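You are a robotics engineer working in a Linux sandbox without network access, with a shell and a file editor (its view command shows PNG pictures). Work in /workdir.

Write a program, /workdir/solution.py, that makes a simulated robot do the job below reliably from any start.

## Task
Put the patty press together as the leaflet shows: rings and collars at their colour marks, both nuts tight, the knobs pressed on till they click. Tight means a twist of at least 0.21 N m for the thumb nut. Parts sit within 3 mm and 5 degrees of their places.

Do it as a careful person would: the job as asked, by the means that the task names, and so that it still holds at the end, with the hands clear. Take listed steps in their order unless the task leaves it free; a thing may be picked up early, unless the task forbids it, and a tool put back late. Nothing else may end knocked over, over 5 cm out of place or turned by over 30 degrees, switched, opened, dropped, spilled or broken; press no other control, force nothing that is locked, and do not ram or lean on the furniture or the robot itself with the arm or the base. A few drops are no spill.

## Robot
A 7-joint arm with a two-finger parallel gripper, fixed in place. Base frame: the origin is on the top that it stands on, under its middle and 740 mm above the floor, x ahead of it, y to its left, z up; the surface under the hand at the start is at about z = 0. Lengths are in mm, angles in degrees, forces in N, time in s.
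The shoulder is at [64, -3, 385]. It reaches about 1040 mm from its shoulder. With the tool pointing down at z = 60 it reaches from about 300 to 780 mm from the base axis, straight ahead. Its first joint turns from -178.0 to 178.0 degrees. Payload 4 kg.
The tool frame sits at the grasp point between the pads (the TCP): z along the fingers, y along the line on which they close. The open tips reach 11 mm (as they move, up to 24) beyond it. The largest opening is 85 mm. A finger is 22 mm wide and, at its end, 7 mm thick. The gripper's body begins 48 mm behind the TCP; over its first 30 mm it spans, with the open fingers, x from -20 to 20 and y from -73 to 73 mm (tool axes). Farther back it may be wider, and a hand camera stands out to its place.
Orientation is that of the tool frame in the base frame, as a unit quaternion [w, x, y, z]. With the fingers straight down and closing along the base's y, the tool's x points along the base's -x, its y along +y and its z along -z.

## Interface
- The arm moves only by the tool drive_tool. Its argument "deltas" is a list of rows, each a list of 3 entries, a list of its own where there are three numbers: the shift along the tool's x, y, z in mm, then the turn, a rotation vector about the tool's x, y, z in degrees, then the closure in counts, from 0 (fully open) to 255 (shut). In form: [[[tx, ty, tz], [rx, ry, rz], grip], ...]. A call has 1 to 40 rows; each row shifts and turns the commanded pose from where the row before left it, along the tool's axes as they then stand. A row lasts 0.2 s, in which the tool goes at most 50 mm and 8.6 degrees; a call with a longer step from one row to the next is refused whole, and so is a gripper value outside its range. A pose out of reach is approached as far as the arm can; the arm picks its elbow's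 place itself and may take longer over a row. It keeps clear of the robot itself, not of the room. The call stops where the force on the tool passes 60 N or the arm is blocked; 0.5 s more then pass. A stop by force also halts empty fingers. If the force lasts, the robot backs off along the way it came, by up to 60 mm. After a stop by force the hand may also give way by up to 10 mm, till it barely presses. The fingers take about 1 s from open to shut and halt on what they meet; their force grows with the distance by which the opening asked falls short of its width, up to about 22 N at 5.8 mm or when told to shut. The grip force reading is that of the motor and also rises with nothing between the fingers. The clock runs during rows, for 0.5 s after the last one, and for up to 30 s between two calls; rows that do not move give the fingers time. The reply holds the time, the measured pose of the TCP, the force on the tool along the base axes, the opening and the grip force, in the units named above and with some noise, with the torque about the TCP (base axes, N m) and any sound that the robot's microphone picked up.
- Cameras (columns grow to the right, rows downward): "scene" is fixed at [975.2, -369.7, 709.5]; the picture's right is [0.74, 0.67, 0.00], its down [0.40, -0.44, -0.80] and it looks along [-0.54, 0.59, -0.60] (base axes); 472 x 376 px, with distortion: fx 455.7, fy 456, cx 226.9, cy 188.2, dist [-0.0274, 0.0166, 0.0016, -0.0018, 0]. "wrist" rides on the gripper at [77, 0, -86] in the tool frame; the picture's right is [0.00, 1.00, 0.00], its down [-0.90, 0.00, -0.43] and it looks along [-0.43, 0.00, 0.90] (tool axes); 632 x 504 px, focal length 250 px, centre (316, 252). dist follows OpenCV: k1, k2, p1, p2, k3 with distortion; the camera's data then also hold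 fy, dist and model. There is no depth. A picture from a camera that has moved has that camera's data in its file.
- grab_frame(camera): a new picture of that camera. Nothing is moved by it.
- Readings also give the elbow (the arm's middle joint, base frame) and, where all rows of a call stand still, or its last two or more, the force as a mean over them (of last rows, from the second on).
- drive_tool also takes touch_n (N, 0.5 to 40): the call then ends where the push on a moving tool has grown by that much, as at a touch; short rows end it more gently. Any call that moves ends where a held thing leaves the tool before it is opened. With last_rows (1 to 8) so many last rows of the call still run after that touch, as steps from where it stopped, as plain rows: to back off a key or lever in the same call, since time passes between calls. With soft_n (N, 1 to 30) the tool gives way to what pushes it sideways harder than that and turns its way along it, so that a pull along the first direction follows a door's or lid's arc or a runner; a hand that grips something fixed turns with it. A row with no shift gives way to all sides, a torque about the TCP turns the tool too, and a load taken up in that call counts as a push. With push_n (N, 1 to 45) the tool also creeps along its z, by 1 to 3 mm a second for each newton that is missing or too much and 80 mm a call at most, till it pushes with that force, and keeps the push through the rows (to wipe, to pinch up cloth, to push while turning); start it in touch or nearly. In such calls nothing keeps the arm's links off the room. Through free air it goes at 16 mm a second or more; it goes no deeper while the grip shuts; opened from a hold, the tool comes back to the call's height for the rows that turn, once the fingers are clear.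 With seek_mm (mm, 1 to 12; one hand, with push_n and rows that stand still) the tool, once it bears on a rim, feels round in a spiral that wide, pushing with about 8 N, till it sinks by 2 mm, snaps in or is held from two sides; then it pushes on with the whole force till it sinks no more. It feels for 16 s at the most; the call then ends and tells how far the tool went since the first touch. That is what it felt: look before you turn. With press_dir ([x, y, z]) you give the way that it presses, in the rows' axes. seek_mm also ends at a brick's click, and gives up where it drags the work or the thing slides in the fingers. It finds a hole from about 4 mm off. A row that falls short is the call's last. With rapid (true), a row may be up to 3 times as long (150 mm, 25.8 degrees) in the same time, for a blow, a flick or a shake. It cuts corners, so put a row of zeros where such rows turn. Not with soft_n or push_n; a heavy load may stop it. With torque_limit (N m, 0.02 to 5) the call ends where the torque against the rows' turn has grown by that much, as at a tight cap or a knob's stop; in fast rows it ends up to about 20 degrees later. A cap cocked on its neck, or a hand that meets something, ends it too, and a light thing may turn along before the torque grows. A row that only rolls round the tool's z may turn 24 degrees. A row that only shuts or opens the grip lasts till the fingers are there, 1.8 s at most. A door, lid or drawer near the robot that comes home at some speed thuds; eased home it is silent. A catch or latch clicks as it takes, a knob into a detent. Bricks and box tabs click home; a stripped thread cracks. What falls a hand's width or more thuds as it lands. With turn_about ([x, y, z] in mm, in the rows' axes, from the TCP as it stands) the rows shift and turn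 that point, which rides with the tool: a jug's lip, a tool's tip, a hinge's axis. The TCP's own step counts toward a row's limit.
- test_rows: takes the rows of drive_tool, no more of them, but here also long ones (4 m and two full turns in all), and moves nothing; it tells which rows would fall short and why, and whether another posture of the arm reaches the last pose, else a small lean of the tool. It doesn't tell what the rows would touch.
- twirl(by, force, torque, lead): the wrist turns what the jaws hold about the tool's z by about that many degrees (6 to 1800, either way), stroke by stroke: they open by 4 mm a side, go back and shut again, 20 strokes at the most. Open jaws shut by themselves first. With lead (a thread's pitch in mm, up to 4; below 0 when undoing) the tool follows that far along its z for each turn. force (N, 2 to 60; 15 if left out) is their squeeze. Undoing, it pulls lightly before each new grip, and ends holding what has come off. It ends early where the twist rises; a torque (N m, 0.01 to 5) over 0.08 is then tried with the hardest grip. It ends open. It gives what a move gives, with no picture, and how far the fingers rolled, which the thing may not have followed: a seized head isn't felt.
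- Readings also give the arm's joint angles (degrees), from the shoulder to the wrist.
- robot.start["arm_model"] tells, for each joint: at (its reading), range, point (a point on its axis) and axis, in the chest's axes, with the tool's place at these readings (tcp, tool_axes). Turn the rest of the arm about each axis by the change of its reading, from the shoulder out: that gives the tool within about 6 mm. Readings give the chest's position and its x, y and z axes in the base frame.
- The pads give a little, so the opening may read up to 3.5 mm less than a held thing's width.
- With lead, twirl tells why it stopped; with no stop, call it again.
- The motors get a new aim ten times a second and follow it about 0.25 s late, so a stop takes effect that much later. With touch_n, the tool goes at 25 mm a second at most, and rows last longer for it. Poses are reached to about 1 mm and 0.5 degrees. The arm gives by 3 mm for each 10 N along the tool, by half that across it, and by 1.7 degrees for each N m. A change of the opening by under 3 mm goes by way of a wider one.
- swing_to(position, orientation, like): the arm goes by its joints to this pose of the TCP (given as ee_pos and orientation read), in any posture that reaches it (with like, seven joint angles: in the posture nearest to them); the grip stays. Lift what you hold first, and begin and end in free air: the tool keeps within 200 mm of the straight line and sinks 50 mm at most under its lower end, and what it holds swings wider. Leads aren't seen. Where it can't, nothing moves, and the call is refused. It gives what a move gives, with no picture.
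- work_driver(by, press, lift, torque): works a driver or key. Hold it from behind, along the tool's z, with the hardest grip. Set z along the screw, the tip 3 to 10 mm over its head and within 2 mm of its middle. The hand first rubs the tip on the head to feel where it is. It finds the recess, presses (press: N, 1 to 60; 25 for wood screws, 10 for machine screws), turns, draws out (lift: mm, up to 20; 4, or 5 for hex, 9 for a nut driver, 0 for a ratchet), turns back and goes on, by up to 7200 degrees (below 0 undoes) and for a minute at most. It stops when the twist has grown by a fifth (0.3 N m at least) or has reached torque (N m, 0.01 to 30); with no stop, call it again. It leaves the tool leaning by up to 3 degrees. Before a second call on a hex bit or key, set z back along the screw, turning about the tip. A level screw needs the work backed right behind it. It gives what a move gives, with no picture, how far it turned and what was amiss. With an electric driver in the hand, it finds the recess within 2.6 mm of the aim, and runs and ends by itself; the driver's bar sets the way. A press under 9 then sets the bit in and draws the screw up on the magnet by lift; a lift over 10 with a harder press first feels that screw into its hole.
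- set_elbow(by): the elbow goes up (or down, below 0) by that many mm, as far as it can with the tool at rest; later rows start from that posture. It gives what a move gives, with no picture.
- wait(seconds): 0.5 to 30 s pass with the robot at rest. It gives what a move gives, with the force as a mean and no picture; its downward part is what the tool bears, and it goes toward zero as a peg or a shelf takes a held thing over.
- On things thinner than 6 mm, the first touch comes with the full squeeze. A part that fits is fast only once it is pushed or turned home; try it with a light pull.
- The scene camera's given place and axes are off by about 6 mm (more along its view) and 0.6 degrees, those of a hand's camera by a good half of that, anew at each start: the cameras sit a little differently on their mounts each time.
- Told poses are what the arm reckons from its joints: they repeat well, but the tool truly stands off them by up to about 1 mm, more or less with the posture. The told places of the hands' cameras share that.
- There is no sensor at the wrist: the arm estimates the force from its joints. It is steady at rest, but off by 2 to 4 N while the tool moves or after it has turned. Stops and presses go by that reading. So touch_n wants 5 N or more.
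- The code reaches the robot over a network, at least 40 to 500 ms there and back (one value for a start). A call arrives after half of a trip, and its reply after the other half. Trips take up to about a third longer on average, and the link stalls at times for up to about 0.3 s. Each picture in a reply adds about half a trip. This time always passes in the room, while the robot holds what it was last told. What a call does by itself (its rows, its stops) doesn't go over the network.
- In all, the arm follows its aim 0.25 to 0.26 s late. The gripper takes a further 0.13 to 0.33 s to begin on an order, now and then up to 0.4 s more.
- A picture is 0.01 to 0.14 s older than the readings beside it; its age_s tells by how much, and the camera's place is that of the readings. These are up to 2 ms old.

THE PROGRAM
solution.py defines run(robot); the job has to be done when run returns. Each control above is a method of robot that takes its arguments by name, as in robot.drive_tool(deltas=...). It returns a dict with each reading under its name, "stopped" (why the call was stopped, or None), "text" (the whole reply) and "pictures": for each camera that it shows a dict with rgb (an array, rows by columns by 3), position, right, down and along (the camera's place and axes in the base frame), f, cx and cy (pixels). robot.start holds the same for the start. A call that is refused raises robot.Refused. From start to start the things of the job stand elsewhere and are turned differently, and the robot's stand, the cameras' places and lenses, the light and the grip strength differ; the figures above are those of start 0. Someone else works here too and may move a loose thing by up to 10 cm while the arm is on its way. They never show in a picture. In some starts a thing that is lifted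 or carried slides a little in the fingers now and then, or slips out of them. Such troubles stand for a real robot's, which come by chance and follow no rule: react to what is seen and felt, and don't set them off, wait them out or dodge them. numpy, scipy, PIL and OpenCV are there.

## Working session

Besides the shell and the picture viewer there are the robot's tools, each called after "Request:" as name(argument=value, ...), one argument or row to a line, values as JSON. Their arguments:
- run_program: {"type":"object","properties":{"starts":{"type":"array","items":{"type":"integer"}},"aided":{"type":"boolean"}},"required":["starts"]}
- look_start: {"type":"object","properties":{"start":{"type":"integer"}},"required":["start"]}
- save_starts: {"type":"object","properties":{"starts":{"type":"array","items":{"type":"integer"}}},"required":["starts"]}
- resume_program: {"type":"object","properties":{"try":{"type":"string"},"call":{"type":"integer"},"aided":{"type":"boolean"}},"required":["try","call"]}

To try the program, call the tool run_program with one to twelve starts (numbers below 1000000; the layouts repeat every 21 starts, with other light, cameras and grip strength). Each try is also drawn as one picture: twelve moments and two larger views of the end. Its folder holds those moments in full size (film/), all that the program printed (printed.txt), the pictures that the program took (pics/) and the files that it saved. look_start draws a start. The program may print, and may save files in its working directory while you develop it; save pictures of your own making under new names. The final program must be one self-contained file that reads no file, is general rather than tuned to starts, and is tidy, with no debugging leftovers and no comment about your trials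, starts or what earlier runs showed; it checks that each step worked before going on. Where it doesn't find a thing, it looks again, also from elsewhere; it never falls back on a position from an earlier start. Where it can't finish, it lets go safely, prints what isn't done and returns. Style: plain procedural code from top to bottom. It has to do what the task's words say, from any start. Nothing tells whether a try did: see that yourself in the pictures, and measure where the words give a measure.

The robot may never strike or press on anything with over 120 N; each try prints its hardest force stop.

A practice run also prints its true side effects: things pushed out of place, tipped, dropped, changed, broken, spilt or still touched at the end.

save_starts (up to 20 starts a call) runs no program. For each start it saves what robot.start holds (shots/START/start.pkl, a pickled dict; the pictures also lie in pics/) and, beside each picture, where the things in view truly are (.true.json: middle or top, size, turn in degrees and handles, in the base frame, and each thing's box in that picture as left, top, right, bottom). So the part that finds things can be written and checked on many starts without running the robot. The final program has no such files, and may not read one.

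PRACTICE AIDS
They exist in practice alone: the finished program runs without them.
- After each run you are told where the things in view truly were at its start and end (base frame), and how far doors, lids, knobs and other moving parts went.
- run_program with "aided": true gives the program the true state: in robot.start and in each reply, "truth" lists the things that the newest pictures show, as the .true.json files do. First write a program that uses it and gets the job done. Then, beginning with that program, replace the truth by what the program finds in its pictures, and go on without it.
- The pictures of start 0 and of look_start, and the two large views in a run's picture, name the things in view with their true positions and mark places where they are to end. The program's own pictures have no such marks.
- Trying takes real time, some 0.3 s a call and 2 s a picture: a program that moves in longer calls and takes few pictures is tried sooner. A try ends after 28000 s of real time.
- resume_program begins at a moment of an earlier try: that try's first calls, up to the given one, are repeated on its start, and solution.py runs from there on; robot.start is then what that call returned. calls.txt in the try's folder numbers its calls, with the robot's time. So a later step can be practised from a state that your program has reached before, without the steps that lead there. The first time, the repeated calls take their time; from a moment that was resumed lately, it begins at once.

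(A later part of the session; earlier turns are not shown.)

View /tmp/x.png

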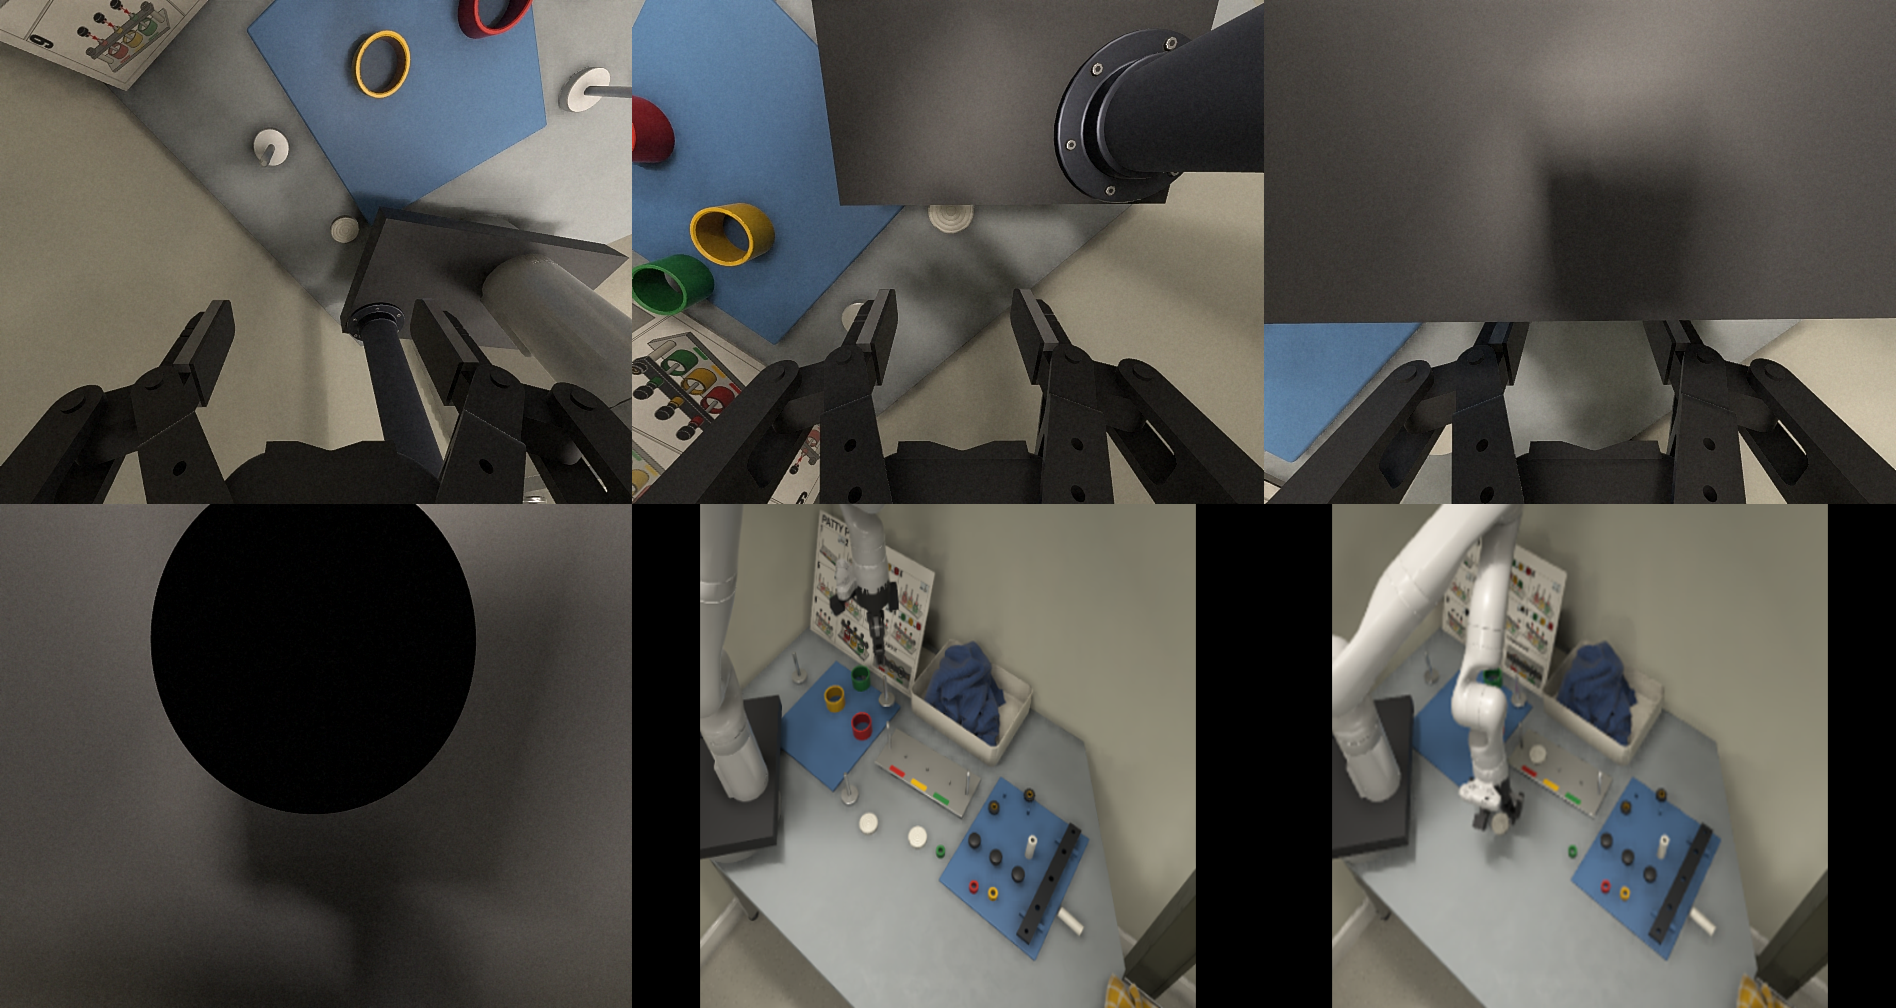

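View /tmp/sheet_1014.png

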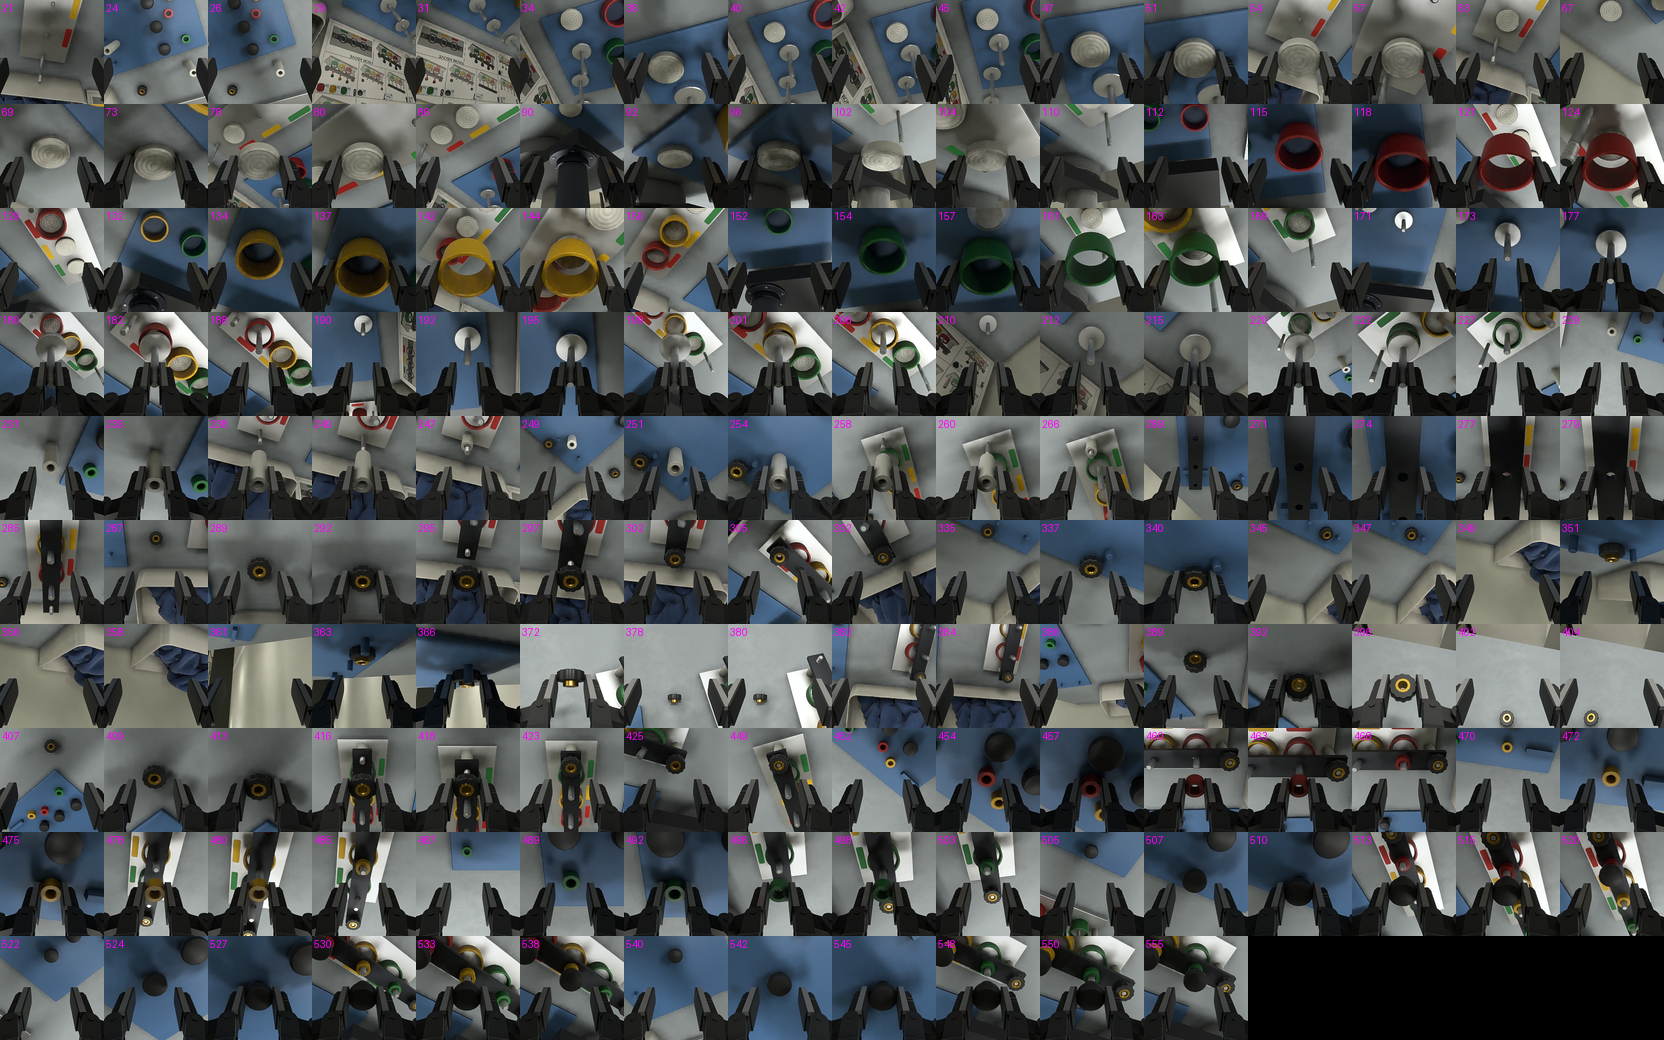

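View /tmp/sheet_1013.png

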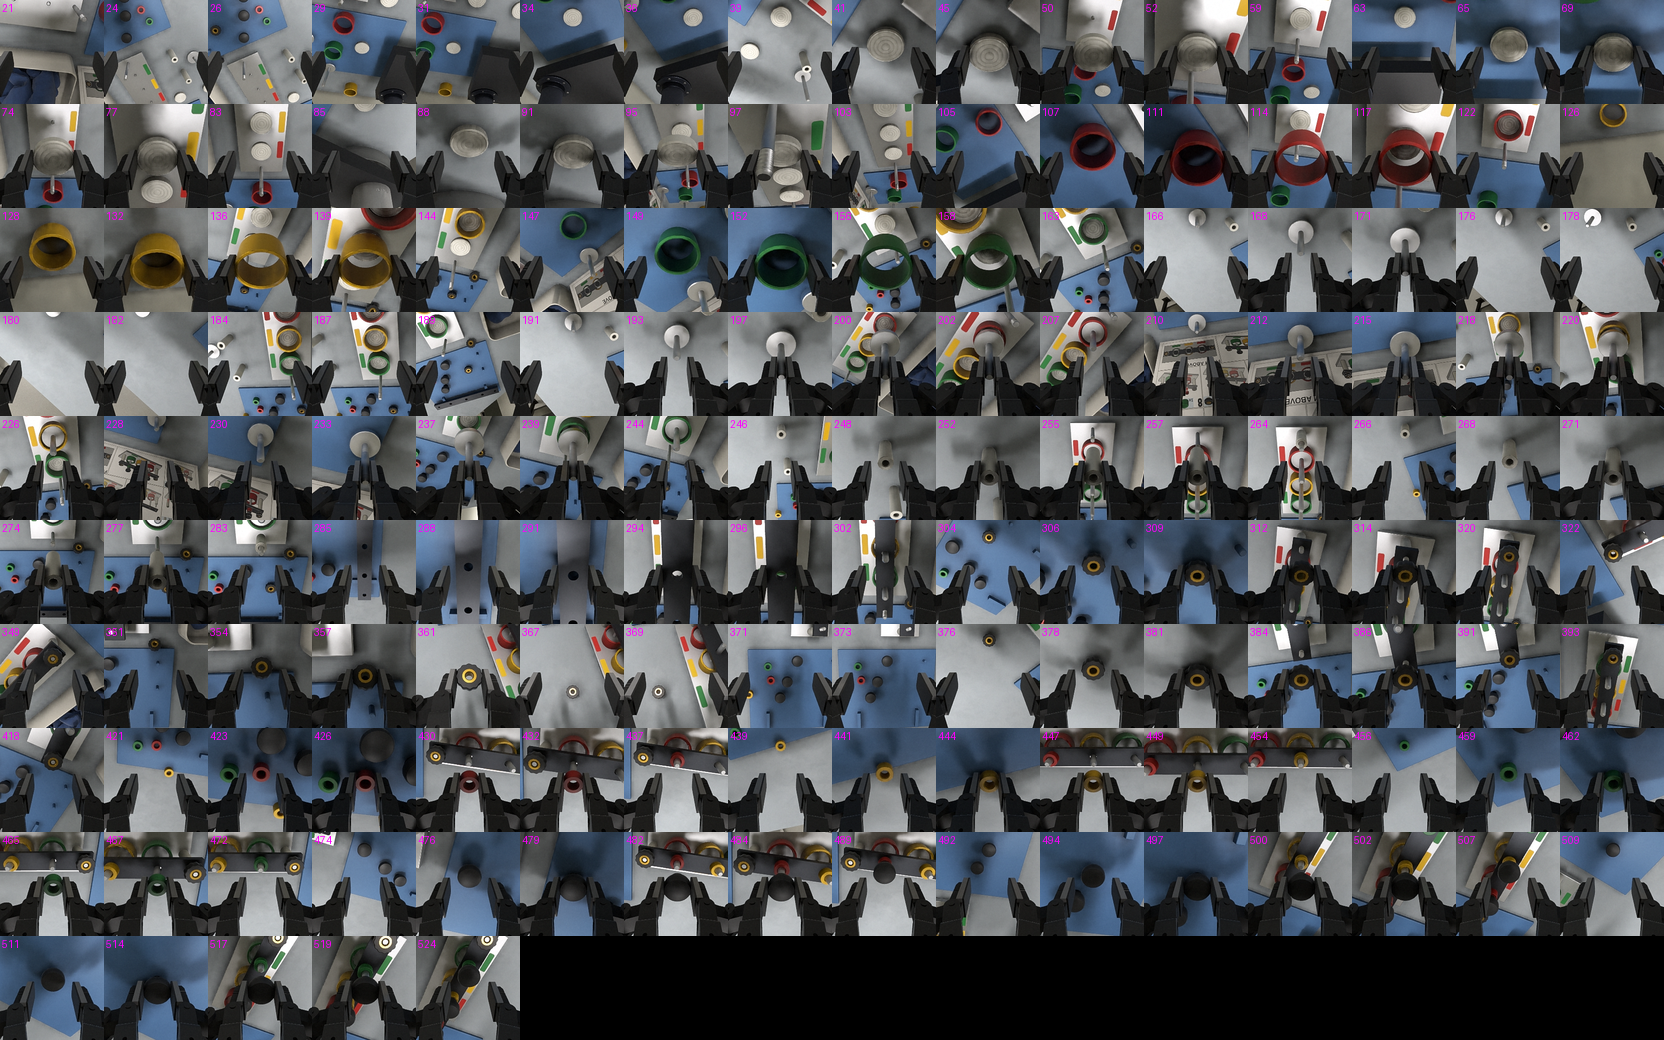

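View /tmp/sheet_1012.png

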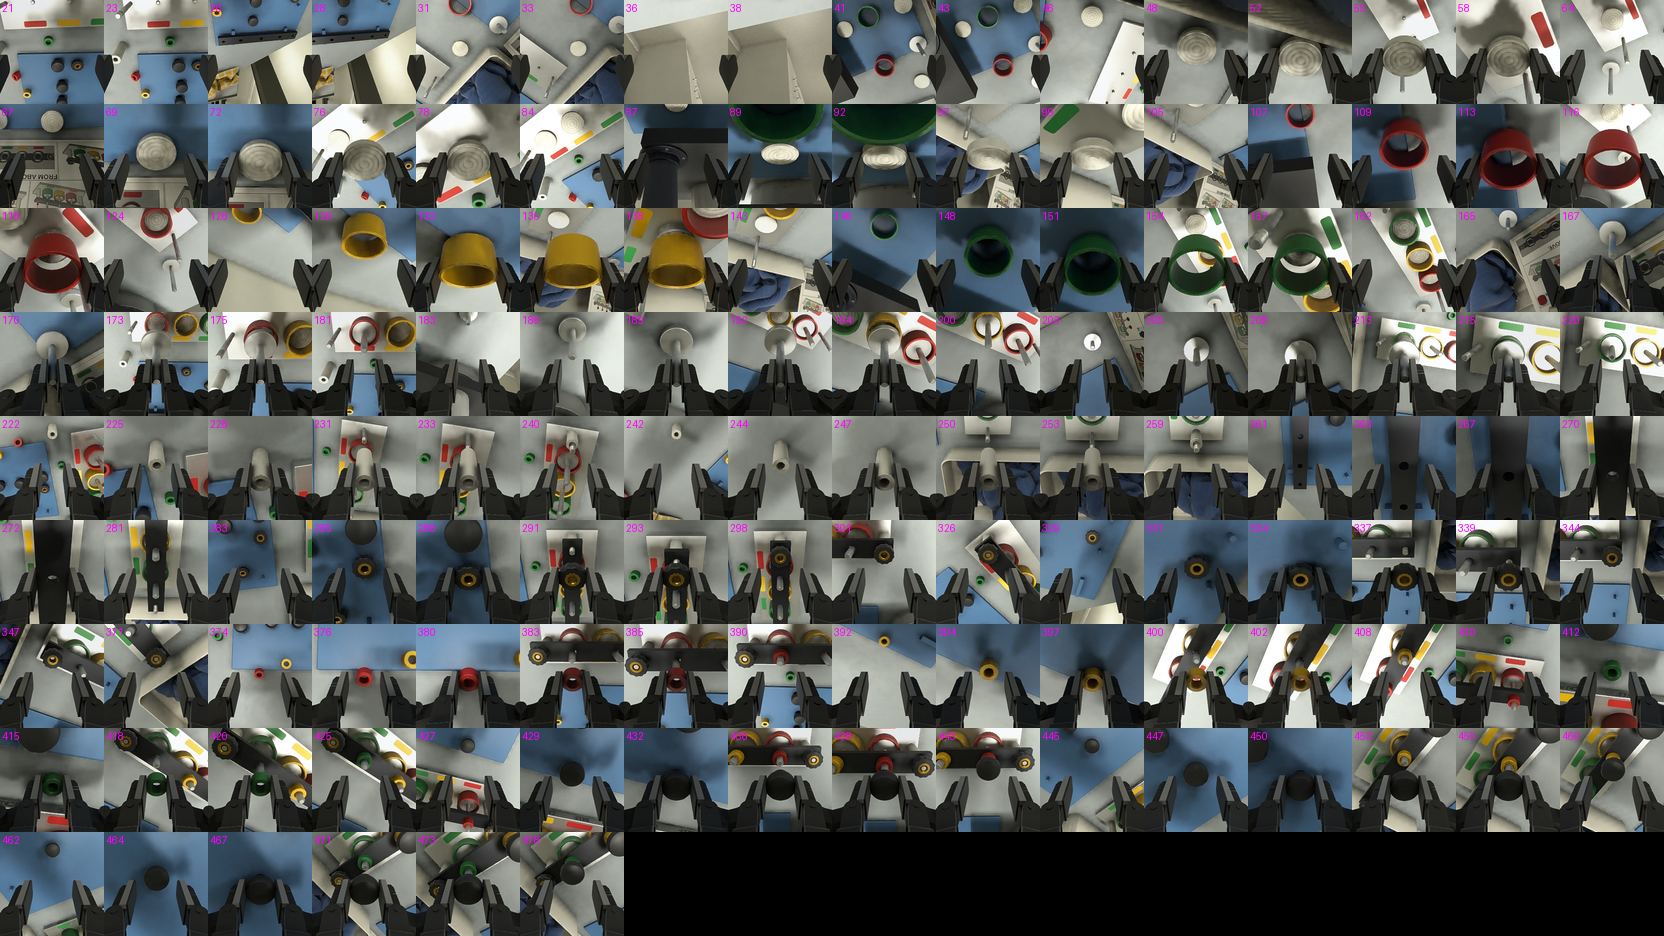

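View /tmp/sheet_1011.png

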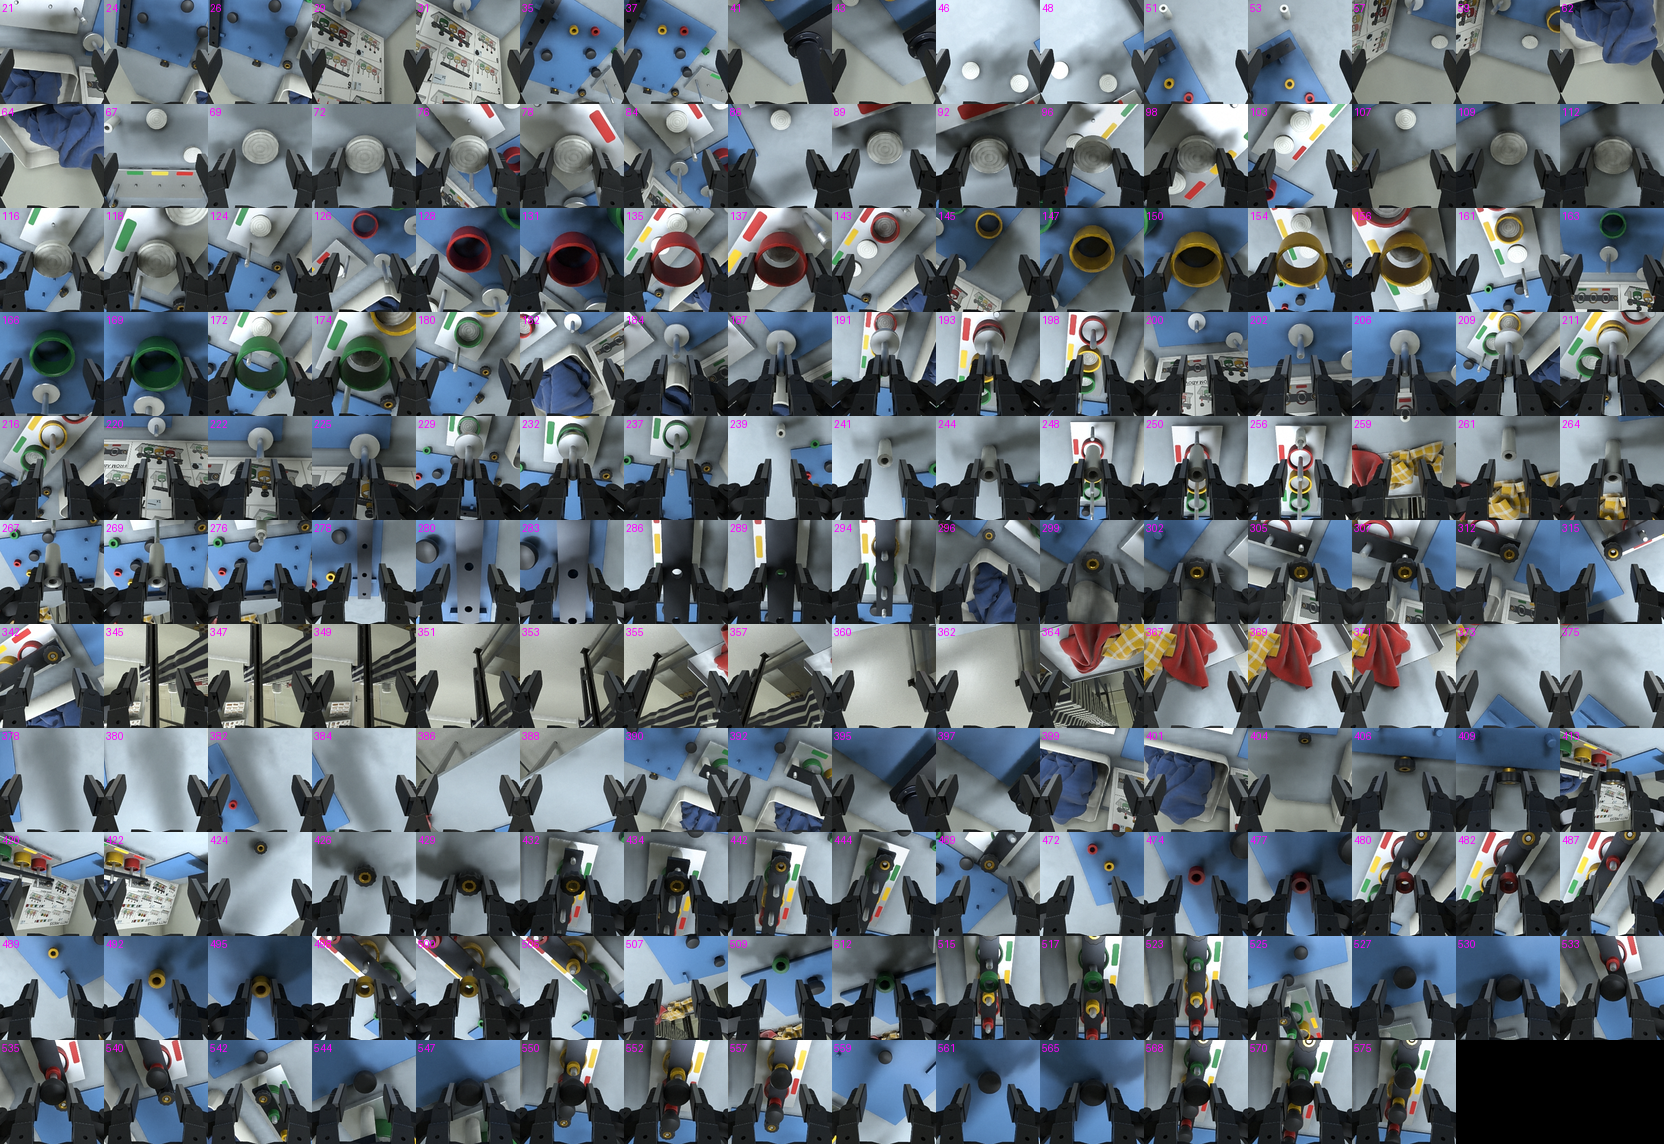

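```bash
cd /workdir && sed -n '/^def screw_down/,/^def tighten/p' solution.py; md5sum solution.py runs/037_start1020/solution.py runs/036_start1000/solution.py; for r in runs/03[67]_*; do echo $r twirls $(grep -c twirl $r/calls.txt) "$(cat $r/printed.txt | tail -1)"; done
```

```text
def screw_down(nut, goal):
    """Runs a nut down with a light grip in long strokes, then pulls it tight.
    Returns whether the torque was reached."""
    to_go = (nut.pose[0][2] - NUT_HOME) / PITCH * 360
    state.grip = counts_for(39)
    drive(raised(goal, 16), 20)
    drive(goal, 4, touch_n=TOUCH)
    while roll(-min(300, (150 - state.joints[6]) / 0.76), 0, 39) and to_go > 20:
        stroke = np.clip((88 - state.joints[0]) / 0.22, 60, min(to_go, 300))
        roll(stroke, stroke / 360 * PITCH, 26)
        to_go -= stroke
    for torque, most in ((0.3, 540), (0.26, 120), (0.235, 120)):
        stopped = note(state.robot.twirl(by=most, force=60, torque=torque, lead=PITCH))["stopped"]
        state.aim, state.grip = state.tool, counts_for(state.opening)
        tight = "rose to the torque" in (stopped or "")
        if tight:
            break
    rise()
    nut.pose = np.r_[nut.pose[0][:2], NUT_HOME + to_go / 360 * PITCH * (not tight)], LEVEL
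    return tight


def tighten(nut):
6f97a414e10e3675fb7ce789efc14293  solution.py
6f97a414e10e3675fb7ce789efc14293  runs/037_start1020/solution.py
6f97a414e10e3675fb7ce789efc14293  runs/036_start1000/solution.py
runs/036_start1000 twirls 2 The press is put together.
runs/036_start1001 twirls 2 The press is put together.
runs/036_start1002 twirls 2 The press is put together.
runs/036_start1003 twirls 2 The press is put together.
runs/036_start1004 twirls 2 The press is put together.
runs/036_start1005 twirls 2 The press is put together.
runs/036_start1006 twirls 2 The press is put together.
runs/036_start1007 twirls 2 The press is put together.
runs/036_start1008 twirls 2 The press is put together.
runs/036_start1009 twirls 2 The press is put together.
runs/036_start1010 twirls 2 The press is put together.
runs/036_start1011 twirls 2 The press is put together.
runs/037_start1012 twirls 2 The press is put together.
runs/037_start1013 twirls 2 The press is put together.
runs/037_start1014 twirls 2 The press is put together.
runs/037_start1015 twirls 2 The press is put together.
runs/037_start1016 twirls 2 The press is put together.
runs/037_start1017 twirls 2 The press is put together.
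runs/037_start1018 twirls 2 The press is put together.
runs/037_start1019 twirls 2 The press is put together.
runs/037_start1020 twirls 2 The press is put together.
```

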